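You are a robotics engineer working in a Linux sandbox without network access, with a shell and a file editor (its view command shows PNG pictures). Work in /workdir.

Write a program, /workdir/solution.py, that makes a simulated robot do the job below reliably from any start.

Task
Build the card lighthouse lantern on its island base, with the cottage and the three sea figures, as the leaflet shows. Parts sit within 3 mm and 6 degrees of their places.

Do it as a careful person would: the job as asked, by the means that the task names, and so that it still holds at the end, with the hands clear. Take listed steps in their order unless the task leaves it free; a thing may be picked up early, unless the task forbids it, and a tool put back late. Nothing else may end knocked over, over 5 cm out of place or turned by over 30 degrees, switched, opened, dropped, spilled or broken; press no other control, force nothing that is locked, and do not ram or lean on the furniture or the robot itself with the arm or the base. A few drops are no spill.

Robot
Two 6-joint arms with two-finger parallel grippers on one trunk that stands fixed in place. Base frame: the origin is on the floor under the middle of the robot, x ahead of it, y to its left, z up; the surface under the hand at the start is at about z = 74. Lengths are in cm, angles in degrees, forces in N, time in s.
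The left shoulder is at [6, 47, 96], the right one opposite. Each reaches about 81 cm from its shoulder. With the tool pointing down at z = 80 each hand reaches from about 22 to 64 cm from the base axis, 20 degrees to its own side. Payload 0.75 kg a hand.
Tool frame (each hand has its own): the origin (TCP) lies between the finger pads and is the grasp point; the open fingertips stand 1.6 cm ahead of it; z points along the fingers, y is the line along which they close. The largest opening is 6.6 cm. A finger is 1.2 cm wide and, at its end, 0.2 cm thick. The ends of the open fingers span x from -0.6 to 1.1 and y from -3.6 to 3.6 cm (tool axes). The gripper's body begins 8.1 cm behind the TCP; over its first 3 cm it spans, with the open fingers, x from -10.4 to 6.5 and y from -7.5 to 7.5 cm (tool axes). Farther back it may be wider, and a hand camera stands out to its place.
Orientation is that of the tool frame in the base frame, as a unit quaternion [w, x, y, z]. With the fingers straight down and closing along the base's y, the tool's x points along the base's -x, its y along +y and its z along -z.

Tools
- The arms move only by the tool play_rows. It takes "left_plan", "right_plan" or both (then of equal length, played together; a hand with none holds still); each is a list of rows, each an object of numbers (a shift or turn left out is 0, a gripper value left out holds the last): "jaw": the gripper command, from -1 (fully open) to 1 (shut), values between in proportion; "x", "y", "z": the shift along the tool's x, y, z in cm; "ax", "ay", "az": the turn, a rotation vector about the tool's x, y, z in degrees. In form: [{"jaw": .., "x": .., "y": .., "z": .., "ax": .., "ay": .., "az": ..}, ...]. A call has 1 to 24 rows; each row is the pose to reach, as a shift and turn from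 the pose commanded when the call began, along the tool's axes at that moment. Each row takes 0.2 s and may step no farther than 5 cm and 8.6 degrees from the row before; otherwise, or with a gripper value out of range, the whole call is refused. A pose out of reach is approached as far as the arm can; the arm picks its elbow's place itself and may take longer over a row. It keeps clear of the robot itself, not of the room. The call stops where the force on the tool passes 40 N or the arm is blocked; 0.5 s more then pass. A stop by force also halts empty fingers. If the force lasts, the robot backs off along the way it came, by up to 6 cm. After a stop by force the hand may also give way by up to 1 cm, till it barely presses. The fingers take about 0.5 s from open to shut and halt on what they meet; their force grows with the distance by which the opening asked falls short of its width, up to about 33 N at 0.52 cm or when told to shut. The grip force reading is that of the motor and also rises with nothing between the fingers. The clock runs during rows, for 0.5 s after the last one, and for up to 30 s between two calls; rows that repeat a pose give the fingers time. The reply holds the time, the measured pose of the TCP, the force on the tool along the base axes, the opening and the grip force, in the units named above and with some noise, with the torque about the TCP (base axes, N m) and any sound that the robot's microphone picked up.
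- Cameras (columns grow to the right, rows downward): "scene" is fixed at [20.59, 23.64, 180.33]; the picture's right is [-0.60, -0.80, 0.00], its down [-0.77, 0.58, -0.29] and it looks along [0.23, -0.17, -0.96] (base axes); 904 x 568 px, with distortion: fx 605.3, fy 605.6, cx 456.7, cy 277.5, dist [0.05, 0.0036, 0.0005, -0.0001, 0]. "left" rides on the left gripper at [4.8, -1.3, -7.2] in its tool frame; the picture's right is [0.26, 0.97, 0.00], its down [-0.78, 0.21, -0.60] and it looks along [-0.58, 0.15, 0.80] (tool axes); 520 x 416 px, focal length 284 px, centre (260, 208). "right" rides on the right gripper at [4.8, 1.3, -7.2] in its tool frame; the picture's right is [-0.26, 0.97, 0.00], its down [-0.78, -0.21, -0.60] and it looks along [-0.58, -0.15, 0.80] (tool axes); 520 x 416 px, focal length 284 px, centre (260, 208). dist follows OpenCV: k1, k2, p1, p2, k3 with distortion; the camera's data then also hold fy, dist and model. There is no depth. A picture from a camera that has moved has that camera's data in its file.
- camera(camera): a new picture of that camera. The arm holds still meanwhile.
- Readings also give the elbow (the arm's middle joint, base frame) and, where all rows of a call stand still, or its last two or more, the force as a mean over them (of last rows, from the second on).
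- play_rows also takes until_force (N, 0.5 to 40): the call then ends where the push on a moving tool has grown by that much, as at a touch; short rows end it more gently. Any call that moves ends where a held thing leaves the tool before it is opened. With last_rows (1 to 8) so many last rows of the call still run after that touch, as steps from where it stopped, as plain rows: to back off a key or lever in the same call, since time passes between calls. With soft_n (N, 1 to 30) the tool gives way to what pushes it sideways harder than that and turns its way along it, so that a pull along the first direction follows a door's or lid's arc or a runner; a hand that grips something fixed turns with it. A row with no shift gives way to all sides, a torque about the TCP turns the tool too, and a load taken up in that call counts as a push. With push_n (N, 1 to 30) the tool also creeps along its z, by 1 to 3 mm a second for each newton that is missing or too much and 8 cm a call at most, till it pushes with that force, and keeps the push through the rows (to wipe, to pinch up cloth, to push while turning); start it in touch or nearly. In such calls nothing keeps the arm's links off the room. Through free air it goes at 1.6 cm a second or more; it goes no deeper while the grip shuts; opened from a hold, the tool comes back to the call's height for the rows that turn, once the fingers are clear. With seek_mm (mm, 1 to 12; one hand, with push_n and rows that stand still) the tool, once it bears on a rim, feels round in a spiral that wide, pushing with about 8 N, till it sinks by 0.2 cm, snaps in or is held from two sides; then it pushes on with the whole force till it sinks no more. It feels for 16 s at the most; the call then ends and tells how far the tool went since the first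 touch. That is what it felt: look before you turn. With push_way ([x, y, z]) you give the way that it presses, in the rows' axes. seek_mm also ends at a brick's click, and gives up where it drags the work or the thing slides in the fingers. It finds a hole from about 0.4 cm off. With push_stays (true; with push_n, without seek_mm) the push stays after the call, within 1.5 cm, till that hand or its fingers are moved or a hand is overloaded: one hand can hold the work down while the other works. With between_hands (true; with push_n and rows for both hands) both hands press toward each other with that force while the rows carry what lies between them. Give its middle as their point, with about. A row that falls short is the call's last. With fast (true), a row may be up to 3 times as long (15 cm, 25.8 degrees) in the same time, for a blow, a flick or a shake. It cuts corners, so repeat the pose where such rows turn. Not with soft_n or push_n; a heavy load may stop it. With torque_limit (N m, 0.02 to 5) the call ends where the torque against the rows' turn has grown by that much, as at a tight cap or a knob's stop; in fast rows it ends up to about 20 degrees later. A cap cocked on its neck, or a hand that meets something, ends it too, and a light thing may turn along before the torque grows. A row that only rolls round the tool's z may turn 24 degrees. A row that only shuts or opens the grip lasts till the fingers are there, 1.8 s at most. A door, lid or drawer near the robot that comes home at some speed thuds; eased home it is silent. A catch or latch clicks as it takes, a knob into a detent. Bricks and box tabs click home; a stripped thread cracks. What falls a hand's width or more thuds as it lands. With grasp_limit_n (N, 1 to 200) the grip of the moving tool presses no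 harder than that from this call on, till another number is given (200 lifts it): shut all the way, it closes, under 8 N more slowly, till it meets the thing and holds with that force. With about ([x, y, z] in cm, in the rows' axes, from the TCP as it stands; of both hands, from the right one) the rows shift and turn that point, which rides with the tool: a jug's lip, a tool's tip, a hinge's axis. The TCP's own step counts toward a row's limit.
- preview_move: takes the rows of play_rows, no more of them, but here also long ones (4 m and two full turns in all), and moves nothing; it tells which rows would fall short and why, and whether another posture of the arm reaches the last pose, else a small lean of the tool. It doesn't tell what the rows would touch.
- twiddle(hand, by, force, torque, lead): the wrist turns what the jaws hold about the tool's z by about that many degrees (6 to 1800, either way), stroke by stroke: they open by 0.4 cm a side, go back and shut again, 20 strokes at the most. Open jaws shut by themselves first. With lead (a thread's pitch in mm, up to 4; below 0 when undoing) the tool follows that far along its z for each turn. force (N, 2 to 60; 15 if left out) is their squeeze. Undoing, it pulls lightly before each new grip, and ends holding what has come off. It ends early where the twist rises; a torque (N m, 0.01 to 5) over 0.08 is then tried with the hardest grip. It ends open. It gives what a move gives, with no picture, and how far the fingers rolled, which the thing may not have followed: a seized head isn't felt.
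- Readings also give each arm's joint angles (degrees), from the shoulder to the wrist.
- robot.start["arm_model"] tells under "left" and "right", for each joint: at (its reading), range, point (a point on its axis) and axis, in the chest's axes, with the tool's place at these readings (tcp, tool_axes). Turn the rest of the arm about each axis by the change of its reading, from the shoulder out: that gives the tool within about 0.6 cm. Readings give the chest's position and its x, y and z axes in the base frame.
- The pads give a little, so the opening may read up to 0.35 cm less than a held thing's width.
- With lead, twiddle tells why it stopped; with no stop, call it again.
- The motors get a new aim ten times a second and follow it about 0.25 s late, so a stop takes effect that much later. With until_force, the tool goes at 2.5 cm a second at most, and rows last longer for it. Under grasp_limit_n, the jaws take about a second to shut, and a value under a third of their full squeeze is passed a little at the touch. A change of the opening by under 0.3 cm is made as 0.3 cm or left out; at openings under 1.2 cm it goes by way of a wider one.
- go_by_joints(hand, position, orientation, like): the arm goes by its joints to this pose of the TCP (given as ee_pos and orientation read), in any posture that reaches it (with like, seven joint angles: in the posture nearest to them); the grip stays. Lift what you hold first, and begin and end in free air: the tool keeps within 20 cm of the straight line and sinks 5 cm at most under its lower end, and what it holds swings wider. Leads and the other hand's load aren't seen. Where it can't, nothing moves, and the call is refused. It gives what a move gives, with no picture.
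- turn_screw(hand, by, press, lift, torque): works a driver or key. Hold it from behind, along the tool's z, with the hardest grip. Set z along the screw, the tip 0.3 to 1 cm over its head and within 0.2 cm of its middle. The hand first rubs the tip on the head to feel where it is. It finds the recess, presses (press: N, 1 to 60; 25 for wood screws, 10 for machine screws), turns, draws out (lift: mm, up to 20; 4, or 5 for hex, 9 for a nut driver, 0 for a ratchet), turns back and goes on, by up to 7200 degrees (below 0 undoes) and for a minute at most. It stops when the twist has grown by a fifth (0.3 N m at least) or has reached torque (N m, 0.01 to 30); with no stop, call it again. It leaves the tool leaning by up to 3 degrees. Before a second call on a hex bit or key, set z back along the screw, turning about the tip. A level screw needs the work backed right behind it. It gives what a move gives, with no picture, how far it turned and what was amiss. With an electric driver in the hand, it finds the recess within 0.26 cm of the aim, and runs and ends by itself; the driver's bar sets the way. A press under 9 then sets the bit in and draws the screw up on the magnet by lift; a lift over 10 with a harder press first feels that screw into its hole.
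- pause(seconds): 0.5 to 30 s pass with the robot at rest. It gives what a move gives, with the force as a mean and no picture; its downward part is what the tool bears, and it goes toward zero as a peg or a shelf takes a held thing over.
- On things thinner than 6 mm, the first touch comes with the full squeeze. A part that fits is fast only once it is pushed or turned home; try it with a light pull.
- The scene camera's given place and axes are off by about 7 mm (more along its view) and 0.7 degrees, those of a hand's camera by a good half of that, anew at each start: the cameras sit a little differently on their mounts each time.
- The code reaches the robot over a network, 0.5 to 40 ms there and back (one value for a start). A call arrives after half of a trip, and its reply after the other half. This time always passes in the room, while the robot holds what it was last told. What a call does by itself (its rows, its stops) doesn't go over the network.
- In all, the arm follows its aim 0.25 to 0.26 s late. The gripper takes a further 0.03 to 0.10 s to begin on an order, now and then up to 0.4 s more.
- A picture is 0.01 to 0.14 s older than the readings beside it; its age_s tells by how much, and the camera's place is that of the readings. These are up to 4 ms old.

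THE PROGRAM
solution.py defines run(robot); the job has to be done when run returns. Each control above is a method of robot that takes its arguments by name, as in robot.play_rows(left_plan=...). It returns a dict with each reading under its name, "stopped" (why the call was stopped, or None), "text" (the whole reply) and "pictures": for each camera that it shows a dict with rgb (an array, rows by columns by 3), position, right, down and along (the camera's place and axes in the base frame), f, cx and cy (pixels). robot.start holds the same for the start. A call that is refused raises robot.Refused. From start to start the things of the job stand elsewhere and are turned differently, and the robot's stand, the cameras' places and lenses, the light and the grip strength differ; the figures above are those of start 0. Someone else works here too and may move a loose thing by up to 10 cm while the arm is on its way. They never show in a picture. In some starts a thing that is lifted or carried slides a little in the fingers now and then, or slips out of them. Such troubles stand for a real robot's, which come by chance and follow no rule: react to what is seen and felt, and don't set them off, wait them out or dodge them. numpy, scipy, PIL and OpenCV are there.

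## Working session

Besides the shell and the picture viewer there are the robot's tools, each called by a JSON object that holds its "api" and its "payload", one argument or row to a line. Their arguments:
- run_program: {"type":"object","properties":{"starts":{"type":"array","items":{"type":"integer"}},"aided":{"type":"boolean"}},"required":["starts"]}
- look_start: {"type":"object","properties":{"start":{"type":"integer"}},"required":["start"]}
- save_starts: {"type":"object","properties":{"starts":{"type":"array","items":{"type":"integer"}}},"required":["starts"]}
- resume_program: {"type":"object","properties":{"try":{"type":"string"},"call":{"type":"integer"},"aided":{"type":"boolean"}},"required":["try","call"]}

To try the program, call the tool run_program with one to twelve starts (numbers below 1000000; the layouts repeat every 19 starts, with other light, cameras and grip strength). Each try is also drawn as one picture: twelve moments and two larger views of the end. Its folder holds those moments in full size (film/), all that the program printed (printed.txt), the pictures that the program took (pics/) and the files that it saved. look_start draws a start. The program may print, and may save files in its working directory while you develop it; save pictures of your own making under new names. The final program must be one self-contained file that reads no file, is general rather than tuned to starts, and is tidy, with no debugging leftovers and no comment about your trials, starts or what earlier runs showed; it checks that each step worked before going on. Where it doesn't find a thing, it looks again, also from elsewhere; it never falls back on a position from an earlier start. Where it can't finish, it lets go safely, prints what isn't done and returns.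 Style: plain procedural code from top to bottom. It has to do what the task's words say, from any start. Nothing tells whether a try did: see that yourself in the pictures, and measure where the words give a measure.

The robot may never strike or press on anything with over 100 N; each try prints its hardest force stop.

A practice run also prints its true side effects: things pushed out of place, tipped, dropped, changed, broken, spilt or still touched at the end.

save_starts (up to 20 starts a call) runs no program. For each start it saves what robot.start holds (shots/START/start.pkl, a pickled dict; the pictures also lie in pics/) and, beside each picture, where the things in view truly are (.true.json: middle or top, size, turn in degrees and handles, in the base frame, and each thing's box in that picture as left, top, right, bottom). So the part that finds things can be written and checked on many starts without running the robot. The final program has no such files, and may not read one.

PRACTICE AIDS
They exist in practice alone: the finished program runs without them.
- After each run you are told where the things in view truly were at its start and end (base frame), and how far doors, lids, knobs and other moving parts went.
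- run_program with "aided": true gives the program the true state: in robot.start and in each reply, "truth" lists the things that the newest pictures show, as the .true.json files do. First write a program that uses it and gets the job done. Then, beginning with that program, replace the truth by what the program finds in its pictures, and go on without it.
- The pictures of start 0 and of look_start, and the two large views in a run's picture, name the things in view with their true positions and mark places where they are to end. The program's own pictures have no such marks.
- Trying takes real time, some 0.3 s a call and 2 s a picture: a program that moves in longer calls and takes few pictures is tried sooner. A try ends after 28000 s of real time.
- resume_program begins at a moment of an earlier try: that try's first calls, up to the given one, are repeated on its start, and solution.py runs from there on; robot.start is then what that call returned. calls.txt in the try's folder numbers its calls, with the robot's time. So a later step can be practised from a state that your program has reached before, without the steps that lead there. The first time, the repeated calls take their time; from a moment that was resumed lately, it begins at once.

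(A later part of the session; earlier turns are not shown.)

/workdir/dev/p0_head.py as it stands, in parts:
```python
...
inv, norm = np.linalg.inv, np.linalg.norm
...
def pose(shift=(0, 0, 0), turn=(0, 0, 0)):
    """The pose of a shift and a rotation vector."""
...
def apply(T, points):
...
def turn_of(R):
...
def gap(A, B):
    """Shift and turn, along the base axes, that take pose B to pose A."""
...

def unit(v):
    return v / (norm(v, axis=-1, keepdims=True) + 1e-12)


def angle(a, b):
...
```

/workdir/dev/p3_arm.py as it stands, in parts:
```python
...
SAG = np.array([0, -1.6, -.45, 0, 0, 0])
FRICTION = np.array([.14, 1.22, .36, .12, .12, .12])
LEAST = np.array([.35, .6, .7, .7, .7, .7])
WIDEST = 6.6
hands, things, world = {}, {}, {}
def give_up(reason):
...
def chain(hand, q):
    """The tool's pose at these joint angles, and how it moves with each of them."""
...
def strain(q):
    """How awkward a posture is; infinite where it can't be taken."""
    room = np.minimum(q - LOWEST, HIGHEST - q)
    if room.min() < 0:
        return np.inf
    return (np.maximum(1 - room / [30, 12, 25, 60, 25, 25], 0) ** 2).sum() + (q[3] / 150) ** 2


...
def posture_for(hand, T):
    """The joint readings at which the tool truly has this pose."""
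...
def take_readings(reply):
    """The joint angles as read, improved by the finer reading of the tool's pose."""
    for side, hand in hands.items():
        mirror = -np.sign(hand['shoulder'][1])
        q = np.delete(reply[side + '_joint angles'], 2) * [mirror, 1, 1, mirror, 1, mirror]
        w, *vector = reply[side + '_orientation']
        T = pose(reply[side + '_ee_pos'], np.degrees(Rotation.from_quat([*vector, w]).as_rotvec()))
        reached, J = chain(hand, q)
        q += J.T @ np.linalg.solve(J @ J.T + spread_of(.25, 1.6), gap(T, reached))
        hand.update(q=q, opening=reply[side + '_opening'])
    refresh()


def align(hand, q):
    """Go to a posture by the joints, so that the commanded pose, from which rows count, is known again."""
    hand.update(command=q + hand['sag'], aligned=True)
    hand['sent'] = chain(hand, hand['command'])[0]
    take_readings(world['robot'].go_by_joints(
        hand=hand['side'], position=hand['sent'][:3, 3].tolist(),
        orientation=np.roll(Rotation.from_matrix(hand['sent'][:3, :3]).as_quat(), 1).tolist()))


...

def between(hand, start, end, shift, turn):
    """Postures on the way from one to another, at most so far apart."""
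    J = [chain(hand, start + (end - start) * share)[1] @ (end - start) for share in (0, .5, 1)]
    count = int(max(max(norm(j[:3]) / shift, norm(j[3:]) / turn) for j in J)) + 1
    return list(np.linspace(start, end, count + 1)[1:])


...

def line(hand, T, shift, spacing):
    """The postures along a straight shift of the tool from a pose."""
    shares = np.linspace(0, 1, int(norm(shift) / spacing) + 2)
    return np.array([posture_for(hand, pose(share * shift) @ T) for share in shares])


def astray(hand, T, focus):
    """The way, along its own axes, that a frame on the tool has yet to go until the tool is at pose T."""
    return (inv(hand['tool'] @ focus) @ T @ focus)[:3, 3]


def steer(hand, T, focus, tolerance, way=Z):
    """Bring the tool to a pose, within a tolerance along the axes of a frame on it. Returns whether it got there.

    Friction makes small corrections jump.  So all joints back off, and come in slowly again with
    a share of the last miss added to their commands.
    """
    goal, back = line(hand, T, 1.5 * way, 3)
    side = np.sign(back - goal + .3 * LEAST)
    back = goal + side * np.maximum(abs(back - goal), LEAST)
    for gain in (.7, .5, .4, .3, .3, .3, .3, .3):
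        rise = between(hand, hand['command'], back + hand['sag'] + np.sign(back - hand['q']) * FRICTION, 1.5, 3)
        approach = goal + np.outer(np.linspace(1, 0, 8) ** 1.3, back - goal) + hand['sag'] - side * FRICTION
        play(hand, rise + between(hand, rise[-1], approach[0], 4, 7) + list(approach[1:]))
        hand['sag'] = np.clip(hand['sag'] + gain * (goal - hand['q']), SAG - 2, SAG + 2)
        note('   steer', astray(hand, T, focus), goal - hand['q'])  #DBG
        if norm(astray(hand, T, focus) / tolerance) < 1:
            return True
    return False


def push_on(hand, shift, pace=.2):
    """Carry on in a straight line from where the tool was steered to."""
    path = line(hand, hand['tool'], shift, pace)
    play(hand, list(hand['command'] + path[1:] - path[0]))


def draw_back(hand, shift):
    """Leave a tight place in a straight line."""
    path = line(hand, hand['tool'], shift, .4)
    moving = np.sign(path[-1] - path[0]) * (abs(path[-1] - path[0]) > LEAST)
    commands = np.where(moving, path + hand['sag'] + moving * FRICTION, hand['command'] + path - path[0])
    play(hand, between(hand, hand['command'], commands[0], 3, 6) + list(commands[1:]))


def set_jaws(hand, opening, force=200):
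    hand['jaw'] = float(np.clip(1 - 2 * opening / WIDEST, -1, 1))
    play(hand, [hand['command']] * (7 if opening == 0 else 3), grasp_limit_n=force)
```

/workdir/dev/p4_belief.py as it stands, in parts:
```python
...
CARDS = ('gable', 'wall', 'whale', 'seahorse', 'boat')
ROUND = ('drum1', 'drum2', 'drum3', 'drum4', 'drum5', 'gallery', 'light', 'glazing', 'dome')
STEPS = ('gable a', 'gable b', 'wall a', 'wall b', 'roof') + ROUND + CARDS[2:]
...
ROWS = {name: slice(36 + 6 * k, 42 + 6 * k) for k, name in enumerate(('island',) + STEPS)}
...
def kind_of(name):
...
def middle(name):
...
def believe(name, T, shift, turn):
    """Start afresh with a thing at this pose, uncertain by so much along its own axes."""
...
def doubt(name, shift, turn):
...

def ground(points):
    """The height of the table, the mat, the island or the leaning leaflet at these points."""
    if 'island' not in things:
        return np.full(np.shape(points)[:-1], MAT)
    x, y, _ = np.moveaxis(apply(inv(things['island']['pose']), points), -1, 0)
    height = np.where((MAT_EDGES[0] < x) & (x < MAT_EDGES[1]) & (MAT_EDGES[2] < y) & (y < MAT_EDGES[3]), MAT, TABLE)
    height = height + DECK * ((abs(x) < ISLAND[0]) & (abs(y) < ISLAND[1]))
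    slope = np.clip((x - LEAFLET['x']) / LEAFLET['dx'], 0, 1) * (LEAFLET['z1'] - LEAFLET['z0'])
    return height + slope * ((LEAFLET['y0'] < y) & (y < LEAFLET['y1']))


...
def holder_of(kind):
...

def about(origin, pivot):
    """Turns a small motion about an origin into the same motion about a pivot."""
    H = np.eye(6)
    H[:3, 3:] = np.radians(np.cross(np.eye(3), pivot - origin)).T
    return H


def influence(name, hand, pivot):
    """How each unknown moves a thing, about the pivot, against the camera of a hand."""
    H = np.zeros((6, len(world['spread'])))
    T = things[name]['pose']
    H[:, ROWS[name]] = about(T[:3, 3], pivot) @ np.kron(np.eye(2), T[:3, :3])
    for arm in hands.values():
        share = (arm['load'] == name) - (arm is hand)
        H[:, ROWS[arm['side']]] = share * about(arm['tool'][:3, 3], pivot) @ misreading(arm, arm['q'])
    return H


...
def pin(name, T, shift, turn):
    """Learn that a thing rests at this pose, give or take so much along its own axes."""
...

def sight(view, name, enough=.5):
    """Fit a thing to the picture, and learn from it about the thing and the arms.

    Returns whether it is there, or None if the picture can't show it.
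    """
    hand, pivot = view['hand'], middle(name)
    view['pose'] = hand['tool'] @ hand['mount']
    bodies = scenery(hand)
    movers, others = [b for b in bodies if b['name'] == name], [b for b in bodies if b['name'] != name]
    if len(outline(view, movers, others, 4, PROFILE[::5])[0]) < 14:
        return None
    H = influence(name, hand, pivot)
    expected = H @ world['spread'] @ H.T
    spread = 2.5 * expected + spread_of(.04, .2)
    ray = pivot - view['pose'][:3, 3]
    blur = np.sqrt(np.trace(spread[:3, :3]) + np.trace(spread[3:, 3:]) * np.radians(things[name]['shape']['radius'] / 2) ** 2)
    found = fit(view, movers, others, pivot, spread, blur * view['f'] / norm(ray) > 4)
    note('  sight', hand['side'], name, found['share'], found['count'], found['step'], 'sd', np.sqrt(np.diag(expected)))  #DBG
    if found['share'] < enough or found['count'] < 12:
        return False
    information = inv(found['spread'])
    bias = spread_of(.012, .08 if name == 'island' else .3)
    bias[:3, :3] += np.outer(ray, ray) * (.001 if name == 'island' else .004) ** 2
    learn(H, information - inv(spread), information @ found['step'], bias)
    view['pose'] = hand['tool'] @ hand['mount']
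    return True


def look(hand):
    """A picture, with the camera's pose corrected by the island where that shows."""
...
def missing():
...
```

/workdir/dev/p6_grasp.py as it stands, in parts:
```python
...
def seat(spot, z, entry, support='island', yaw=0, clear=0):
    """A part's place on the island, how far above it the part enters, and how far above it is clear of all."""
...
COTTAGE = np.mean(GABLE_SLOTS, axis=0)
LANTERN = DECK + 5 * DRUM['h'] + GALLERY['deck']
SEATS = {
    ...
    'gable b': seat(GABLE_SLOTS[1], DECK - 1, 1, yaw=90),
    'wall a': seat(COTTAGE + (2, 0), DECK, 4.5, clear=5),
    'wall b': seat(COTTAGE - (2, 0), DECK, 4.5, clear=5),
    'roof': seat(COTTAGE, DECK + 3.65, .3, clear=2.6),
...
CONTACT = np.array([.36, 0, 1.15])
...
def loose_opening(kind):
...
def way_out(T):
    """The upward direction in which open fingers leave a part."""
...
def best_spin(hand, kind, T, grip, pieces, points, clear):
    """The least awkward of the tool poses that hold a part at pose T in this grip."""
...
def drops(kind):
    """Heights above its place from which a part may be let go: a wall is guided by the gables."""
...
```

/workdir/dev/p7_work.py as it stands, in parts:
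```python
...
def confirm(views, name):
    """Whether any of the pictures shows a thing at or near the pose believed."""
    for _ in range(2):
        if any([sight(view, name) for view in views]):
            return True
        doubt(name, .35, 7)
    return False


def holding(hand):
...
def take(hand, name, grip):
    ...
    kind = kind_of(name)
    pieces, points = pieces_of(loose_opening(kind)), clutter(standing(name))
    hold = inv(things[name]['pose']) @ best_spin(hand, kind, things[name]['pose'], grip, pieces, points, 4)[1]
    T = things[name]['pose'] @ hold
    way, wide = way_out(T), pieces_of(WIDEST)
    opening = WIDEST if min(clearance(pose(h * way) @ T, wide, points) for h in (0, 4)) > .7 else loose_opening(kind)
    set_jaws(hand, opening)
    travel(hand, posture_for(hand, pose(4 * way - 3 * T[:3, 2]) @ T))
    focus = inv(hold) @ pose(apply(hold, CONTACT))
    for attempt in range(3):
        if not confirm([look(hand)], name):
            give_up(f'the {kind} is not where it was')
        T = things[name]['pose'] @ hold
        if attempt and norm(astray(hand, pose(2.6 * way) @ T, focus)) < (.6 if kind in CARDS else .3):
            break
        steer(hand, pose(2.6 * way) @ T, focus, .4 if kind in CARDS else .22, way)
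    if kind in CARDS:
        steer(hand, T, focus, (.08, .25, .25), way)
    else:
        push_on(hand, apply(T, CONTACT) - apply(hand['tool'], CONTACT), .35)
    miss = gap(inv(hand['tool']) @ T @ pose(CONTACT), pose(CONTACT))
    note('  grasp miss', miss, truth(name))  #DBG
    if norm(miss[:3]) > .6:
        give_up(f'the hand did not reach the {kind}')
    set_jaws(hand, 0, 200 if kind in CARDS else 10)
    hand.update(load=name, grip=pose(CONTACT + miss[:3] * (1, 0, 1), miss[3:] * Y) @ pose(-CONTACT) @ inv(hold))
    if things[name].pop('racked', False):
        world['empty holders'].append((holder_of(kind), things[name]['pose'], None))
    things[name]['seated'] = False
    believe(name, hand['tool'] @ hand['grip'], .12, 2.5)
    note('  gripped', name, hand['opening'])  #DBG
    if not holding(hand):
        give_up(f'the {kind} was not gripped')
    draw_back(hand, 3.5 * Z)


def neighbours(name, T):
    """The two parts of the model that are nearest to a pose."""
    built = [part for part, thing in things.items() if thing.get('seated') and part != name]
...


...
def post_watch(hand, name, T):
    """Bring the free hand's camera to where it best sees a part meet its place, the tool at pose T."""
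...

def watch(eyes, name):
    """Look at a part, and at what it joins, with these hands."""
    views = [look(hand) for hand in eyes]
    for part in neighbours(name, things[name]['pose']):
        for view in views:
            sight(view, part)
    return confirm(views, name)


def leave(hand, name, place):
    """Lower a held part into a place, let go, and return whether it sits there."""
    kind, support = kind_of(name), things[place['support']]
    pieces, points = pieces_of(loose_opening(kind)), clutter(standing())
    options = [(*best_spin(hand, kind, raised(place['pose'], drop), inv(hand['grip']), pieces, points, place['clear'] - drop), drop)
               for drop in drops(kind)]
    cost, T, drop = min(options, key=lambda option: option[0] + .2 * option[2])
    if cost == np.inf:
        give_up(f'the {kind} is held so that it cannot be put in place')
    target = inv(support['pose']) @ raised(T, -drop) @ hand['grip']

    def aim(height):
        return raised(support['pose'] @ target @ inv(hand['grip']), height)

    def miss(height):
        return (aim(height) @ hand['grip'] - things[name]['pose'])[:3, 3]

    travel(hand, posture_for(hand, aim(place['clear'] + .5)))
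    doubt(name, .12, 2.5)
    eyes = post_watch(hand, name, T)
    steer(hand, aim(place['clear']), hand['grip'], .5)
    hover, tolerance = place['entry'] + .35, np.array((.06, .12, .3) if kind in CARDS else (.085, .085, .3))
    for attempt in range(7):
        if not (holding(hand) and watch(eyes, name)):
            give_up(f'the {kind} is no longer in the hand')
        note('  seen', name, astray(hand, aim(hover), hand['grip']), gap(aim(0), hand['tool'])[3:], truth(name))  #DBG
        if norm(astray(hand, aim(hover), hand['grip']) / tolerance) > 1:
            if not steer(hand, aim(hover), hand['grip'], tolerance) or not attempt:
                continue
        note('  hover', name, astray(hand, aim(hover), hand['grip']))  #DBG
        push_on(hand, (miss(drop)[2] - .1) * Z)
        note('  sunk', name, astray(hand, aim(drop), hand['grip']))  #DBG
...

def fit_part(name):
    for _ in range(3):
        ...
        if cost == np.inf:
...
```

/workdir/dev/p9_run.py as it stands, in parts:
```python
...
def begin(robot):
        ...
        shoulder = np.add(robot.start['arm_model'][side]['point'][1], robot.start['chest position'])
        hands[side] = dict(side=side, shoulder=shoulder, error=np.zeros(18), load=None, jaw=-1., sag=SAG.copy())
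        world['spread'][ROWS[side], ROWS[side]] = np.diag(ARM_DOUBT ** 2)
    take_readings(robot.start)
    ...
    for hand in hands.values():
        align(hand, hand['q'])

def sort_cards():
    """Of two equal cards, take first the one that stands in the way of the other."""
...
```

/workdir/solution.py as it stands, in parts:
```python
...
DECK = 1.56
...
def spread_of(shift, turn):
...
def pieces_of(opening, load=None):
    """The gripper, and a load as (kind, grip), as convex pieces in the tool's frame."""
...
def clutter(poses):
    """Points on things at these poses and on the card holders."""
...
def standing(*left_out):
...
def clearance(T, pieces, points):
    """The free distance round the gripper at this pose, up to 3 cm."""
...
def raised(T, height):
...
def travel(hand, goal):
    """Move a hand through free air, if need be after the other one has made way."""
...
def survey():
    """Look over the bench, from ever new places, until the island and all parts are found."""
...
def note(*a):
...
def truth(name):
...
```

```bash
cd /workdir
python - <<'EOF'
s=open('dev/p3_arm.py').read()
s=s.replace("[30, 12, 25, 60, 25, 25]","[30, 12, 40, 60, 25, 25]")
s=s.replace("""        mirror = -np.sign(hand['shoulder'][1])
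        q = np.delete(reply[side + '_joint angles'], 2) * [mirror, 1, 1, mirror, 1, mirror]
""","""        q = np.delete(reply[side + '_joint angles'], 2) * hand['signs']
""")
a=s.index('def align('); b=s.index('def between(')
s=s[:a]+'''def record(hand, command, reply):
    """Note where a move has left the arm. After a stop its commanded pose is no longer known."""
    take_readings(reply)
    hand['command'] = None if reply['stopped'] else command
    if reply['stopped']:
        note('STOPPED', hand['side'], reply['text'])  #DBG
        give_up(f"the {hand['side']} hand was stopped: {reply['stopped']}")


def glide(hand, command):
    """One even move of all joints, which also makes the commanded pose known."""
    T = chain(hand, command)[0]
    record(hand, command, world['robot'].go_by_joints(
        hand=hand['side'], position=T[:3, 3].tolist(), like=np.insert(command * hand['signs'], 2, 0).tolist(),
        orientation=np.roll(Rotation.from_matrix(T[:3, :3]).as_quat(), 1).tolist()))


def play(hand, commands, **options):
    """Send joint commands as rows, which count from the pose last commanded."""
    for first in range(0, len(commands), 24):
        batch, origin = commands[first:first + 24], inv(chain(hand, hand['command'])[0])
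        steps = [origin @ chain(hand, command)[0] for command in batch]
        rows = [dict(zip(('x', 'y', 'z', 'ax', 'ay', 'az', 'jaw'), map(float, (*T[:3, 3], *turn_of(T), hand['jaw']))))
                for T in steps]
        record(hand, batch[-1], world['robot'].play_rows(**{hand['side'] + '_plan': rows}, **options))


'''+s[b:]
a=s.index('def line('); b=s.index('def set_jaws(')
s=s[:a]+'''def astray(hand, T, focus):
    """The way, along its own axes, that a frame on the tool has yet to go until the tool is at pose T."""
    return (inv(hand['tool'] @ focus) @ T @ focus)[:3, 3]


def come_in(hand, T, way=Z, length=1.5):
    """Back off with all joints and come to a pose in one move, which repeats closely in spite of friction."""
    goal, near, back = (posture_for(hand, pose(distance * way) @ T) for distance in (0, 1.5, length))
    side = np.sign(near - goal + .3 * LEAST)
    back = goal + side * np.maximum(side * (back - goal), LEAST)
    glide(hand, back + hand['sag'] + np.sign(back - hand['q']) * FRICTION)
    glide(hand, goal + hand['sag'] - side * FRICTION)
    return goal - hand['q']


def steer(hand, T, focus, tolerance, way=Z):
    """Come in to a pose, adding a share of each miss to the commands, until a frame on the tool is within tolerance."""
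    for gain in (.8, .6, .5, .4, .4, .4):
        hand['sag'] = np.clip(hand['sag'] + gain * come_in(hand, T, way), SAG - 2, SAG + 2)
        note('   steer', astray(hand, T, focus), hand['sag'] - SAG)  #DBG
        if norm(astray(hand, T, focus) / tolerance) < 1:
            break


def creep(hand, shift, point):
    """Shift a point on the tool along a straight line. Joints with little way to go would stick: others stand in."""
    start = hand['q']
    shares = np.linspace(0, 1, int(norm(shift) / .45) + 2)
    path = np.array([posture_for(hand, pose(share * shift) @ hand['tool']) for share in shares]) - start
    idle = abs(path[-1]) < np.minimum(LEAST, .5 * abs(path[-1, 1:3]).max())
    idle[[0, 4]] = False
    J = np.diag([1, 1, 1, .05, .05, .05]) @ about(hand['tool'][:3, 3], point) @ chain(hand, start)[1]
    path[:, ~idle] += path[:, idle] @ (np.linalg.pinv(J[:, ~idle]) @ J[:, idle]).T
    path[:, idle] = 0
    commands = start + path + hand['sag'] + np.clip(path[-1] / .06, -1, 1) * FRICTION
    play(hand, between(hand, hand['command'], commands[0], 3, 6) + list(commands[1:]))


'''+s[b:]
open('dev/p3_arm.py','w').write(s)

s=open('dev/p4_belief.py').read()
a=s.index('def about('); b=s.index('def influence(')
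ab=s[a:b]; s=s[:a]+s[b:]
s=s.replace("def sight(view, name, enough=.5)","def sight(view, name, enough=.6)")
s=s.replace('''def ground(points):''','''def doubt_grip(hand, scale=1):
    """A held part may have slid and turned between the pads, but hardly across them."""
    across = (.025, .6) if kind_of(hand['load']) in CARDS else (.04, 1.5)
    spread = spread_of((.12 * scale, across[0], .12 * scale), (across[1], 2.5 * scale, across[1]))
    H = np.kron(np.eye(2), hand['grip'][:3, :3].T) @ about(CONTACT, hand['grip'][:3, 3])
    world['spread'][ROWS[hand['load']], ROWS[hand['load']]] += H @ spread @ H.T


def ground(points):''')
open('dev/p4_belief.py','w').write(s)
s=open('dev/p0_head.py').read()
s=s.replace("def unit(v):",ab+"def unit(v):")
open('dev/p0_head.py','w').write(s)

s=open('dev/p6_grasp.py').read()
s=s.replace("""seat(COTTAGE + (2, 0), DECK, 4.5, clear=5)""","""seat(COTTAGE + (1.92, 0), DECK, 4.9)""").replace("""seat(COTTAGE - (2, 0), DECK, 4.5, clear=5)""","""seat(COTTAGE - (1.92, 0), DECK, 4.9)""")
s=s.replace("LANTERN =","NOTCH = 1.97\nLANTERN =")
open('dev/p6_grasp.py','w').write(s)

s=open('dev/p9_run.py').read()
s=s.replace("""        hands[side] = dict(side=side, shoulder=shoulder, error=np.zeros(18), load=None, jaw=-1., sag=SAG.copy())
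""","""        signs = np.where([1, 0, 0, 1, 0, 1], -np.sign(shoulder[1]), 1)
        hands[side] = dict(side=side, shoulder=shoulder, signs=signs, error=np.zeros(18), load=None, jaw=-1., sag=SAG)
""").replace("align(hand, hand['q'])","glide(hand, hand['q'] + SAG)")
open('dev/p9_run.py','w').write(s)

s=open('dev/p7_work.py').read()
s=s.replace("""        doubt(name, .35, 7)
    return False""","""        doubt(name, .3, 6)
    return False""")
a=s.index("    focus = inv(hold) @ pose(apply(hold, CONTACT))"); b=s.index('def neighbours(')
s=s[:a]+'''    focus = inv(hold) @ pose(apply(hold, CONTACT))
    for attempt in range(3):
        if not confirm([look(hand)], name):
            give_up(f'the {kind} is not where it was')
        T = things[name]['pose'] @ hold
        if attempt and norm(astray(hand, pose(2.6 * way) @ T, focus)) < .5:
            break
        steer(hand, pose(2.6 * way) @ T, focus, .2, way)
    come_in(hand, T, way, 2.6)
    if kind in CARDS and abs(astray(hand, T, focus)[0]) > .08:
        steer(hand, T, focus, (.08, .25, .25), way)
    miss = gap(inv(hand['tool']) @ T @ pose(CONTACT), pose(CONTACT))
    note('  grasp miss', miss, truth(name))  #DBG
    if norm(miss[:3]) > .6:
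        give_up(f'the hand did not reach the {kind}')
    set_jaws(hand, 0, 200 if kind in CARDS else 10)
    hand.update(load=name, grip=pose(CONTACT + miss[:3] * (1, 0, 1), miss[3:] * Y) @ pose(-CONTACT) @ inv(hold))
    if things[name].pop('racked', False):
        world['empty holders'].append((holder_of(kind), things[name]['pose'], None))
    things[name]['seated'] = False
    believe(name, hand['tool'] @ hand['grip'], .02, .3)
    doubt_grip(hand)
    note('  gripped', name, hand['opening'])  #DBG
    if not holding(hand):
        give_up(f'the {kind} was not gripped')
    creep(hand, 3.5 * Z, things[name]['pose'][:3, 3])


'''+s[b:]
a=s.index("def watch("); b=s.index('def fit_part(')
s=s[:a]+'''def watch(eyes, name):
    """Look at a part, and at what it joins, with these hands."""
    views = [look(hand) for hand in eyes]
    for part in neighbours(name, things[name]['pose']):
        for view in views:
            sight(view, part)
    return confirm(views, name)


def check_load(eyes):
    name = eyes[0]['load']
    if not (holding(eyes[0]) and watch(eyes, name)):
        give_up(f'the {kind_of(name)} is no longer in the hand')


def aim(hand, height):
    """The pose of the tool that has the held part so high over its place."""
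    support, place = hand['target']
    return raised(things[support]['pose'] @ place @ inv(hand['grip']), height)


def miss(hand, height):
    """The way from the held part to so high over its place."""
    return (aim(hand, height) @ hand['grip'] - things[hand['load']]['pose'])[:3, 3]


def lower(hand, height, aside=None):
    """Lower the held part, straight down or to so far aside of its place. Returns whether it got that low."""
    for extra in (.05, .3):
        way = miss(hand, height - extra)
        creep(hand, way * Z if aside is None else way + aside, things[hand['load']]['pose'][:3, 3])
        note('  lowered', height, miss(hand, height))  #DBG
        if miss(hand, height)[2] > -.15:
            return True
    return False


def enter(eyes, entry):
    """Rehearse the last move just over the mouth of a place, then make it on into the mouth."""
    hand, name = eyes[0], eyes[0]['load']
    tolerance = np.array((.05, .09, .15) if kind_of(name) in CARDS else (.07, .07, .15))
    for attempt in range(6):
        check_load(eyes)
        seen = astray(hand, aim(hand, entry + .4), hand['grip'])
        note('  seen', name, seen, gap(aim(hand, 0), hand['tool'])[3:], truth(name))  #DBG
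        if norm(seen / tolerance) > 2.5:
            steer(hand, aim(hand, entry + .4), hand['grip'], tolerance)
            if attempt < 3:
                continue
        depth = max(entry - .35, 0)
        come_in(hand, aim(hand, depth), Z, 2)
        note('  dived', name, astray(hand, aim(hand, depth), hand['grip']))  #DBG
        if miss(hand, depth)[2] > -.15 or lower(hand, depth):
            return
        creep(hand, miss(hand, entry + 1.2)[2] * Z, things[name]['pose'][:3, 3])
        doubt_grip(hand)
    give_up(f'the {kind_of(name)} does not go in')


def interlock(eyes):
    """Slide a wall along the gables' slots until its own slots pass over them."""
    hand = eyes[0]
    for aside in (0, 0, .15, -.15, .3, -.3):
        aside = aside * things['island']['pose'][:3, 1]
        lower(hand, NOTCH + .9, aside)
        check_load(eyes)
        note('  straddling', miss(hand, NOTCH + .9), truth(hand['load']))  #DBG
        if lower(hand, NOTCH - .55, aside):
            return
    give_up('the wall does not lock into the gables')


def leave(hand, name, place):
    """Lower a held part into a place, let go, and return whether it sits there."""
    kind, support = kind_of(name), things[place['support']]
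    pieces, points = pieces_of(loose_opening(kind)), clutter(standing())
    options = [(*best_spin(hand, kind, raised(place['pose'], drop), inv(hand['grip']), pieces, points, place['clear'] - drop), drop)
               for drop in drops(kind)]
    cost, T, drop = min(options, key=lambda option: option[0] + .2 * option[2])
    if cost == np.inf:
        give_up(f'the {kind} is held so that it cannot be put in place')
    target = inv(support['pose']) @ raised(T, -drop) @ hand['grip']
    hand['target'] = place['support'], target
    travel(hand, posture_for(hand, aim(hand, place['clear'] + .5)))
    doubt_grip(hand)
    eyes = post_watch(hand, name, T)
    come_in(hand, aim(hand, place['clear']))
    enter(eyes, place['entry'])
    if kind == 'wall':
        interlock(eyes)
    if miss(hand, drop)[2] < -.08:
        lower(hand, drop)
    watch(eyes, name)  #DBG
    note('  in', name, astray(hand, aim(hand, drop), hand['grip']), hand['q'], truth(name))  #DBG
    let_go(hand)
    believe(name, support['pose'] @ target, .15, 3)
    seen = watch(eyes, name)
    offset = inv(support['pose'] @ target) @ things[name]['pose']
    note('  left', name, seen, offset[:3, 3], turn_of(offset), truth(name))  #DBG
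    sits = seen and norm(offset[:3, 3]) < .25 and angle(offset[:3, 2], Z) < 5
    if sits and kind in ROUND:
        pin(name, support['pose'] @ target, (.03, .03, .015), (.2, .2, 90))
    return sits


def let_go(hand):
    name, hand['load'] = hand['load'], None
    set_jaws(hand, loose_opening(kind_of(name)))
    creep(hand, 4 * way_out(hand['tool']), apply(hand['tool'], CONTACT))
    if clearance(hand['tool'], pieces_of(WIDEST), clutter(standing())) > .5:
        set_jaws(hand, WIDEST)


'''+s[b:]
open('dev/p7_work.py','w').write(s)
EOF
cat > dev/m_all.py <<'EOF'
def run(robot):
    begin(robot)
    survey()
    if missing():
        print('Not found:', ', '.join(missing()))
        if 'island' in missing(): return
    for n in things: note('FOUND', n, middle(n), turn_of(things[n]['pose']), things[n]['score'], truth(n))  #DBG
    pin('island', things['island']['pose'], .001, .001)
    sort_cards()
    for group in (STEPS[:5], ROUND, STEPS[-3:-2], STEPS[-2:-1], STEPS[-1:]):
        try:
            for name in group:
                fit_part(name)
        except (RuntimeError, robot.Refused, KeyError) as trouble:
            print(name, trouble); note('TROUBLE', name, trouble)
            for hand in hands.values():
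                if hand['command'] is None: glide(hand, hand['q'] + SAG)
                look(hand)
                if hand['load']: let_go(hand)
                else: creep(hand, 4 * Z, hand['tool'][:3, 3])
    print('seated', [n for n in STEPS if things.get(n, {}).get('seated')])
EOF
python dev/build.py m_all.py; python -c "
import ast;ast.parse(open('solution.py').read())"; grep -n "push_on\|draw_back\|align(\|line(\|'sent'" solution.py | grep -v outline
```

```text
(no output)
```

{"api": "run_program", "payload": {
  "starts": [14,3,1],
  "aided": true
}}

```text
start 14: the program ran to its end; ended at 483 s after 382 calls; force stops 0; side effects: none; picture: runs/019_start14/film.png
truly, at the start (base frame, cm): widest tower drum middle [60.1, 16.2, 76.5], turned 164.0 degrees; wide tower drum middle [54.5, 39.8, 75.6], turned 10.0 degrees; medium tower drum middle [41.5, 37.1, 75.6], turned 4.0 degrees; narrow tower drum middle [40.5, 6.6, 76.5], turned 151.0 degrees; narrowest tower drum middle [71.8, 30.3, 75.6], turned 115.0 degrees; tower gallery middle [31.6, 37.3, 75.0], turned -112.0 degrees; battery tea light middle [53.0, 15.9, 76.4], turned -40.0 degrees; lantern glazing middle [52.8, 24.7, 76.9], turned 101.0 degrees; lantern dome middle [43.2, 19.7, 76.8], turned -100.0 degrees; cottage gable middle [60.5, -21.0, 78.5], turned -90.0 degrees; cottage gable middle [60.5, -30.5, 78.5], turned -90.0 degrees; cottage wall middle [53.0, -20.4, 76.9], turned -90.0 degrees; cottage wall middle [53.0, -30.4, 76.9], turned -90.0 degrees; cottage roof middle [35.9, -10.5, 77.4], turned -120.0 degrees; whale figure middle [45.0, -21.1, 77.2], turned -90.0 degrees; seahorse figure middle [45.0, -30.5, 78.1], turned -90.0 degrees
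truly, at the end (base frame, cm): widest tower drum middle [54.8, 4.2, 78.1], turned 146.0 degrees; wide tower drum middle [54.8, 4.3, 80.7], turned -140.0 degrees; medium tower drum middle [54.9, 4.3, 83.3], turned 138.0 degrees; narrow tower drum middle [54.9, 4.3, 85.9], turned -122.0 degrees; narrowest tower drum middle [71.8, 30.3, 75.6], turned 115.0 degrees; tower gallery middle [31.6, 37.3, 75.0], turned -112.0 degrees; battery tea light middle [53.0, 15.9, 76.4], turned -40.0 degrees; lantern glazing middle [59.2, 18.7, 76.9], turned 101.0 degrees; lantern dome middle [43.2, 19.7, 76.8], turned -100.0 degrees; cottage gable middle [55.2, -7.0, 78.6], turned 180.0 degrees; cottage gable middle [55.0, -4.1, 79.1], turned 180.0 degrees; cottage wall middle [53.0, -20.4, 76.9], turned -90.0 degrees; cottage wall middle [53.0, -30.4, 76.9], turned -90.0 degrees; cottage roof middle [35.9, -10.5, 77.4], turned -120.0 degrees; whale figure middle [48.0, 5.5, 77.8], turned -90.0 degrees; seahorse figure middle [48.2, -1.9, 78.7], turned -90.0 degrees
gable b the gable does not go in
drum5 the drum5 is not where it was
seated ['gable a', 'drum1', 'drum2', 'drum3', 'drum4', 'whale', 'seahorse', 'boat']

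start 3: the program ran to its end; ended at 415 s after 341 calls; force stops 0; side effects: none; picture: runs/019_start3/film.png
truly, at the start (base frame, cm): widest tower drum middle [59.5, 15.3, 76.5], turned -71.0 degrees; wide tower drum middle [38.8, 6.5, 76.5], turned -9.0 degrees; medium tower drum middle [57.8, 27.8, 76.5], turned 10.0 degrees; narrow tower drum middle [70.4, 35.3, 75.6], turned 1.0 degrees; narrowest tower drum middle [43.9, 18.9, 76.5], turned -151.0 degrees; tower gallery middle [35.1, 27.4, 75.9], turned 89.0 degrees; battery tea light middle [30.4, -12.3, 75.9], turned 15.0 degrees; lantern glazing middle [73.8, 25.6, 76.0], turned -162.0 degrees; lantern dome middle [44.7, 32.4, 76.3], turned 151.0 degrees; cottage gable middle [60.5, -21.0, 78.5], turned -90.0 degrees; cottage gable middle [60.5, -30.5, 78.5], turned -90.0 degrees; cottage wall middle [53.0, -20.4, 76.9], turned -90.0 degrees; cottage wall middle [53.0, -30.4, 76.9], turned -90.0 degrees; cottage roof middle [37.5, -4.0, 77.4], turned -90.0 degrees; whale figure middle [45.0, -21.1, 77.2], turned -90.0 degrees; seahorse figure middle [45.0, -30.5, 78.1], turned -90.0 degrees
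truly, at the end (base frame, cm): widest tower drum middle [54.7, 4.2, 78.1], turned -88.0 degrees; wide tower drum middle [54.7, 4.2, 80.7], turned -97.0 degrees; medium tower drum middle [54.7, 4.2, 83.3], turned 26.0 degrees; narrow tower drum middle [74.8, 31.3, 75.6], turned 0.0 degrees; narrowest tower drum middle [43.9, 18.9, 76.5], turned -151.0 degrees; tower gallery middle [35.1, 27.4, 75.9], turned 89.0 degrees; battery tea light middle [30.4, -12.3, 75.9], turned 15.0 degrees; lantern glazing middle [73.8, 25.6, 76.0], turned -162.0 degrees; lantern dome middle [44.7, 32.5, 76.3], turned 151.0 degrees; cottage gable middle [60.5, -21.0, 78.5], turned -90.0 degrees; cottage gable middle [55.2, -4.1, 80.1], turned -179.0 degrees; cottage wall middle [53.0, -20.4, 76.9], turned -90.0 degrees; cottage wall middle [53.0, -30.4, 76.9], turned -90.0 degrees; cottage roof middle [37.5, -4.0, 77.4], turned -90.0 degrees; whale figure middle [45.2, 6.0, 76.1], turned -94.0 degrees; seahorse figure middle [47.9, -1.9, 78.7], turned -90.0 degrees
gable a the gable does not go in
drum4 the drum4 is not where it was
whale the whale does not go in
seated ['drum1', 'drum2', 'drum3', 'seahorse', 'boat']

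start 1: the program ran to its end; ended at 306 s after 239 calls; force stops 0; side effects: none; picture: runs/019_start1/film.png
truly, at the start (base frame, cm): widest tower drum middle [64.8, 26.9, 76.3], turned -93.0 degrees; wide tower drum middle [35.5, 36.1, 75.6], turned -45.0 degrees; medium tower drum middle [63.5, 40.3, 75.6], turned -3.0 degrees; narrow tower drum middle [45.5, 17.3, 76.5], turned 94.0 degrees; narrowest tower drum middle [52.0, 17.5, 76.5], turned -90.0 degrees; tower gallery middle [39.2, 25.2, 75.9], turned 18.0 degrees; battery tea light middle [59.8, 16.3, 76.4], turned -135.0 degrees; lantern glazing middle [51.9, 36.6, 76.0], turned 145.0 degrees; lantern dome middle [30.2, 8.9, 76.0], turned -12.0 degrees; cottage gable middle [60.5, -21.0, 78.5], turned -90.0 degrees; cottage gable middle [60.5, -30.5, 78.5], turned -90.0 degrees; cottage wall middle [53.0, -20.4, 76.9], turned -90.0 degrees; cottage wall middle [53.0, -30.4, 76.9], turned -90.0 degrees; cottage roof middle [35.1, -8.7, 77.4], turned 98.0 degrees; whale figure middle [45.0, -21.1, 77.2], turned -90.0 degrees; seahorse figure middle [45.0, -30.5, 78.1], turned -90.0 degrees
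truly, at the end (base frame, cm): widest tower drum middle [54.7, 4.2, 78.1], turned -89.0 degrees; wide tower drum middle [44.0, 36.0, 75.6], turned -45.0 degrees; medium tower drum middle [63.5, 40.3, 75.6], turned -3.0 degrees; narrow tower drum middle [45.5, 17.3, 76.5], turned 94.0 degrees; narrowest tower drum middle [52.0, 17.5, 76.5], turned -90.0 degrees; tower gallery middle [39.2, 25.2, 75.9], turned 18.0 degrees; battery tea light middle [59.8, 16.3, 76.4], turned -135.0 degrees; lantern glazing middle [51.9, 36.6, 76.0], turned 145.0 degrees; lantern dome middle [30.2, 8.9, 76.0], turned -12.0 degrees; cottage gable middle [60.5, -21.0, 78.5], turned -90.0 degrees; cottage gable middle [55.1, -8.1, 76.6], turned -179.0 degrees; cottage wall middle [53.0, -20.4, 76.9], turned -90.0 degrees; cottage wall middle [53.0, -30.4, 76.9], turned -90.0 degrees; cottage roof middle [35.1, -8.7, 77.4], turned 98.0 degrees; whale figure middle [48.0, 5.5, 77.8], turned -90.0 degrees; seahorse figure middle [47.9, -2.0, 78.7], turned -90.0 degrees
gable a the gable does not go in
drum2 the drum2 is not where it was
seated ['drum1', 'whale', 'seahorse', 'boat']
```

```bash
cd /workdir; cat > tmp/lg.sh <<'EOF'
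#!/bin/bash
# lg.sh run_start [pattern-to-start] [exclude] [end pattern]
IFS=_ read r s <<< "$1"
f=$(ls -d /workdir/runs/$(printf %03d $r)_start${s:-*} | head -1)/log.txt
sed -n "/${2:-PLAN}/,/${4:-END}/{p;/${4:-END}/q}" $f | grep -v -E "${3:- sight | PIC |travel|identify|steer}" | cut -c1-170
EOF
bash tmp/lg.sh 19_3 "PLAN gable a" "travel|identify|PIC" TROUBLE | head -70; bash tmp/lg.sh 19_1 "PLAN gable a" "" TROUBLE;  bash tmp/lg.sh 19_14 "PLAN gable a" "" TROUBLE
```

```text
16|56|80 PLAN gable a 0.60 right 35.00 [55.05 -4.16 75.46]
19|65|86   sight right island 1.00 45 [0.26 -0.24 -0.05 -0.06 0.04 -0.54] sd [0.36 0.29 0.28 0.35 0.39 0.43]
19|65|86   sight right gable a 0.89 116 [-0.09 0.01 0.21 0.04 0.38 -0.12] sd [0.23 0.23 0.22 1.53 1.54 1.51]
21|67|87    steer [-0.01 0.11 -0.01] [0.05 -0.09 0.28 0.24 -0.28 0.13]
22|67|87   sight right island 1.00 62 [-0.01 -0.03 0.01 -0.02 -0.06 0.00] sd [0.09 0.07 0.13 0.28 0.32 0.18]
22|67|88   sight right gable a 0.96 117 [-0.01 0.00 0.01 0.00 -0.04 -0.09] sd [0.04 0.05 0.13 0.59 0.36 0.42]
24|69|89   grasp miss [-0.01 0.03 0.05 0.06 -0.13 -0.06] ([60.5, -30.5, 78.5], -90.0, 90)
25|71|94   gripped gable a 0.08
29|85|113   watch 2.44 [-1.92 14.51 9.57]
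33|89|120   sight right island 0.92 407 [0.01 0.05 -0.11 0.10 -0.95 0.17] sd [0.21 0.18 0.14 0.36 0.32 0.39]
34|89|122   sight left island 0.95 424 [-0.09 -0.10 0.02 -0.06 0.01 -0.02] sd [0.19 0.19 0.16 0.33 0.34 0.43]
34|89|122   sight right gable a 0.98 64 [-0.02 -0.01 0.13 0.31 0.07 -0.37] sd [0.20 0.05 0.17 0.90 3.55 0.90]
34|89|122   sight left gable a 0.91 145 [-0.05 -0.02 -0.26 -0.47 -0.38 0.08] sd [0.06 0.05 0.13 0.42 0.96 0.48]
34|89|122   seen gable a [0.05 0.24 -1.42] [-0.21 -1.10 0.76] ([54.7, -4.5, 81.9], 180.0, 90)
36|92|125    steer [0.08 0.12 0.01] [0.14 0.13 -0.03 -0.29 0.06 0.32]
38|94|128    steer [0.01 0.09 0.06] [0.07 0.09 -0.03 -0.24 -0.04 0.16]
40|96|130    steer [0.00 -0.02 0.01] [0.06 0.01 0.12 -0.22 -0.17 0.03]
41|96|131   sight right island 0.93 407 [-0.00 -0.00 -0.02 -0.00 -0.34 -0.02] sd [0.04 0.04 0.04 0.16 0.16 0.14]
42|96|132   sight left island 0.96 416 [0.02 -0.01 0.03 -0.07 0.09 0.08] sd [0.03 0.03 0.03 0.12 0.12 0.11]
42|96|132   sight right gable a 0.99 55 [0.03 0.01 0.02 0.18 -0.03 -0.14] sd [0.02 0.02 0.03 0.36 0.45 0.42]
42|96|132   sight left gable a 0.78 132 [-0.02 -0.04 0.05 -0.18 -0.17 0.11] sd [0.03 0.03 0.04 0.31 0.42 0.36]
42|96|132   seen gable a [-0.01 -0.02 -0.04] [-0.05 -0.04 0.29] ([54.9, -4.5, 80.5], -180.0, 90)
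44|98|135   dived gable a [0.13 -0.03 -0.29]
45|99|138   lowered 0.65 [-0.11 -0.18 -0.33]
46|100|141   lowered 0.65 [-0.14 -0.23 -0.33]
48|102|144   sight right island 0.93 407 [-0.04 0.03 -0.02 -0.02 -0.13 0.00] sd [0.03 0.03 0.03 0.13 0.13 0.11]
49|102|145   sight left island 0.96 426 [0.04 -0.01 0.01 -0.04 0.07 0.09] sd [0.03 0.03 0.03 0.10 0.10 0.09]
49|102|145   sight right gable a 0.97 59 [0.00 -0.00 0.09 0.28 -0.29 -0.23] sd [0.15 0.03 0.12 0.66 2.52 0.68]
49|102|145   sight left gable a 0.90 138 [-0.04 -0.04 0.02 -0.40 0.25 0.24] sd [0.05 0.04 0.09 0.39 0.98 0.42]
49|102|145   seen gable a [0.28 -0.23 -0.77] [-0.18 1.33 -0.32] ([55.0, -4.2, 81.3], -179.0, 90)
51|104|148    steer [0.04 0.03 -0.01] [-0.02 -0.04 0.21 -0.10 -0.29 -0.06]
52|104|149   sight right island 0.95 422 [0.00 -0.02 -0.01 0.01 -0.14 0.03] sd [0.03 0.03 0.03 0.12 0.12 0.11]
53|104|150   sight left island 0.96 416 [0.01 0.01 0.00 0.00 0.06 0.03] sd [0.03 0.03 0.03 0.09 0.09 0.09]
53|104|150   sight right gable a 0.98 53 [0.01 0.00 0.02 0.25 0.08 -0.07] sd [0.02 0.02 0.03 0.34 0.45 0.39]
53|104|150   sight left gable a 0.86 130 [-0.03 0.01 -0.11 -0.12 -0.15 0.02] sd [0.03 0.03 0.03 0.30 0.42 0.34]
53|104|150   seen gable a [0.07 0.04 0.05] [0.04 0.06 0.08] ([54.8, -4.4, 80.3], -180.0, 90)
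55|107|153   dived gable a [0.15 -0.09 -0.32]
56|108|155   lowered 0.65 [-0.18 -0.28 -0.32]
57|109|158   lowered 0.65 [-0.26 -0.39 -0.34]
59|111|162   sight right island 0.95 413 [0.01 0.02 -0.03 -0.01 -0.11 0.00] sd [0.02 0.03 0.03 0.11 0.11 0.10]
60|111|163   sight left island 0.97 428 [0.01 0.02 0.00 -0.01 0.08 -0.00] sd [0.03 0.03 0.03 0.09 0.09 0.09]
60|111|163   sight right gable a 0.96 54 [0.00 -0.01 0.09 0.18 0.25 -0.08] sd [0.14 0.03 0.12 0.66 2.52 0.68]
60|111|163   sight left gable a 0.91 140 [-0.06 -0.03 0.01 -0.30 -0.12 0.21] sd [0.05 0.04 0.09 0.38 0.85 0.43]
60|111|163   seen gable a [0.22 -0.18 -0.56] [-0.42 0.49 -0.43] ([55.0, -4.3, 81.0], -179.0, 90)
62|113|166    steer [0.01 0.03 -0.01] [0.03 0.02 0.17 -0.36 -0.24 0.33]
64|115|168   dived gable a [0.15 -0.11 -0.38]
65|116|171   lowered 0.65 [-0.18 -0.29 -0.36]
66|117|174   lowered 0.65 [-0.38 -0.45 -0.38]
68|118|178   sight right island 0.95 411 [-0.00 0.00 -0.01 -0.01 -0.05 0.01] sd [0.03 0.03 0.03 0.11 0.11 0.10]
69|118|179   sight left island 0.97 426 [0.02 -0.01 0.03 -0.04 0.05 0.02] sd [0.03 0.03 0.03 0.09 0.09 0.09]
69|118|179   sight right gable a 0.99 56 [-0.01 -0.01 0.07 0.25 0.29 -0.10] sd [0.14 0.04 0.12 0.69 2.54 0.72]
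69|118|179   sight left gable a 0.91 149 [-0.02 -0.03 -0.05 -0.34 -0.11 0.18] sd [0.05 0.04 0.09 0.39 0.87 0.44]
69|118|179   seen gable a [0.49 -0.29 -0.38] [-0.91 0.92 -0.28] ([55.1, -4.0, 80.9], -179.0, 89)
71|121|182    steer [0.05 -0.06 0.05] [0.01 -0.01 0.06 -0.10 0.03 0.10]
73|122|184    steer [-0.00 0.01 -0.05] [0.02 0.08 -0.06 -0.10 0.09 -0.12]
75|124|186   dived gable a [0.13 -0.08 -0.38]
76|125|189   lowered 0.65 [-0.19 -0.29 -0.39]
77|126|192   lowered 0.65 [-0.26 -0.37 -0.39]
78|128|196 TROUBLE gable a the gable does not go in
16|49|62 PLAN gable a 0.49 right 30.00 [54.36 -4.86 75.46]
24|60|70   grasp miss [-0.05 0.04 -0.02 -0.11 -0.05 -0.09] ([60.5, -30.5, 78.5], -90.0, 90)
25|62|75   gripped gable a 0.11
29|76|95   watch 2.50 [-2.03 14.96 9.27]
34|81|104   seen gable a [-0.21 0.07 -1.30] [0.21 -1.47 0.87] ([54.8, -4.9, 81.6], 179.0, 90)
40|85|112   seen gable a [-0.04 -0.00 -0.16] [-0.07 -0.26 -0.04] ([54.9, -4.6, 80.7], -180.0, 90)
42|88|114   dived gable a [0.14 -0.08 -0.25]
43|89|116   lowered 0.65 [-0.17 -0.25 -0.24]
44|90|119   lowered 0.65 [-0.28 -0.37 -0.28]
47|91|124   seen gable a [0.32 -0.11 -0.59] [-0.79 0.12 -0.11] ([55.0, -4.2, 81.1], -179.0, 89)
51|94|129   seen gable a [0.01 -0.05 0.04] [-0.18 -0.13 0.05] ([54.9, -4.5, 80.4], -180.0, 90)
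53|96|132   dived gable a [0.14 -0.04 -0.36]
54|97|134   lowered 0.65 [-0.09 -0.19 -0.37]
55|98|137   lowered 0.65 [-0.20 -0.27 -0.39]
58|100|142   seen gable a [0.20 0.01 -0.48] [-0.01 0.08 -0.29] ([54.9, -4.3, 80.9], -179.0, 90)
62|104|147   dived gable a [0.16 -0.06 -0.44]
63|105|150   lowered 0.65 [-0.24 -0.35 -0.44]
64|106|153   lowered 0.65 [-0.35 -0.47 -0.43]
67|108|157   seen gable a [0.29 -0.33 -0.53] [0.07 -0.09 -0.54] ([55.2, -4.2, 81.0], -179.0, 90)
71|112|162   dived gable a [0.14 -0.08 -0.39]
72|112|164   lowered 0.65 [-0.24 -0.31 -0.42]
73|114|167   lowered 0.65 [-0.36 -0.40 -0.43]
74|115|170 TROUBLE gable a the gable does not go in
16|50|71 PLAN gable a 0.48 right 30.00 [54.30 -4.90 75.46]
24|62|79   grasp miss [0.05 -0.01 0.00 0.04 -0.00 -0.02] ([60.5, -30.5, 78.5], -90.0, 90)
25|64|83   gripped gable a 0.08
29|78|101   watch 2.33 [-1.79 14.33 9.07]
34|82|110   seen gable a [-0.15 -0.08 -1.71] [-0.15 -0.67 0.61] ([55.0, -4.6, 82.2], 179.0, 90)
40|87|117   seen gable a [0.07 0.05 -0.01] [0.02 0.01 0.06] ([54.8, -4.5, 80.4], 180.0, 90)
42|89|120   dived gable a [-0.01 -0.01 -0.02]
43|90|122   lowered 0 [-0.05 -0.02 -0.02]
45|90|125   in gable a [-0.00 -0.03 -0.01] [48.70 55.30 53.11 -27.89 51.91 -119.60] ([54.9, -4.4, 79.1], -180.0, 90)
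50|96|131   left gable a True [0.01 0.03 0.02] [-0.19 -0.03 0.19] ([54.9, -4.4, 79.1], -180.0, 90)
50|96|131 PLAN gable b 0.29 right 25.00 [54.24 -10.42 75.46]
59|112|143   grasp miss [0.08 0.01 -0.08 -0.17 -0.13 -0.18] ([60.5, -21.0, 78.5], -90.0, 90)
60|114|147   gripped gable b 0.08
64|128|166   watch 2.82 [-1.79 14.33 9.07]
69|131|172   seen gable b [0.15 0.00 -1.61] [-0.90 -0.64 0.45] ([54.9, -9.9, 82.1], 180.0, 89)
75|136|179   seen gable b [0.02 0.02 -0.06] [-0.06 -0.30 -0.19] ([54.9, -9.9, 80.5], -180.0, 90)
77|138|181   dived gable b [0.14 -0.07 -0.26]
78|139|184   lowered 0.65 [-0.23 -0.23 -0.30]
79|140|187   lowered 0.65 [-0.37 -0.30 -0.27]
82|141|192   seen gable b [0.34 -0.30 -0.65] [-1.18 0.44 0.65] ([55.1, -9.7, 81.2], 179.0, 89)
86|144|197   seen gable b [0.03 -0.02 0.09] [-0.02 0.12 0.29] ([54.9, -9.9, 80.3], 180.0, 90)
88|146|200   dived gable b [0.13 -0.10 -0.33]
89|147|202   lowered 0.65 [-0.11 -0.15 -0.33]
90|148|205   lowered 0.65 [-0.14 -0.17 -0.33]
93|150|210   seen gable b [0.26 -0.13 -0.97] [-0.77 -0.14 -0.73] ([55.0, -9.7, 81.5], -179.0, 89)
101|157|219   dived gable b [0.11 -0.11 -0.32]
102|158|221   lowered 0.65 [-0.27 -0.23 -0.33]
103|159|224   lowered 0.65 [-0.48 -0.45 -0.34]
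106|161|228   seen gable b [0.45 -0.40 -0.62] [-1.06 1.01 -0.20] ([55.2, -9.6, 81.1], -180.0, 89)
110|165|232   dived gable b [0.13 -0.08 -0.34]
111|166|234   lowered 0.65 [-0.23 -0.23 -0.33]
112|167|237   lowered 0.65 [-0.48 -0.40 -0.31]
113|168|239 TROUBLE gable b the gable does not go in
```

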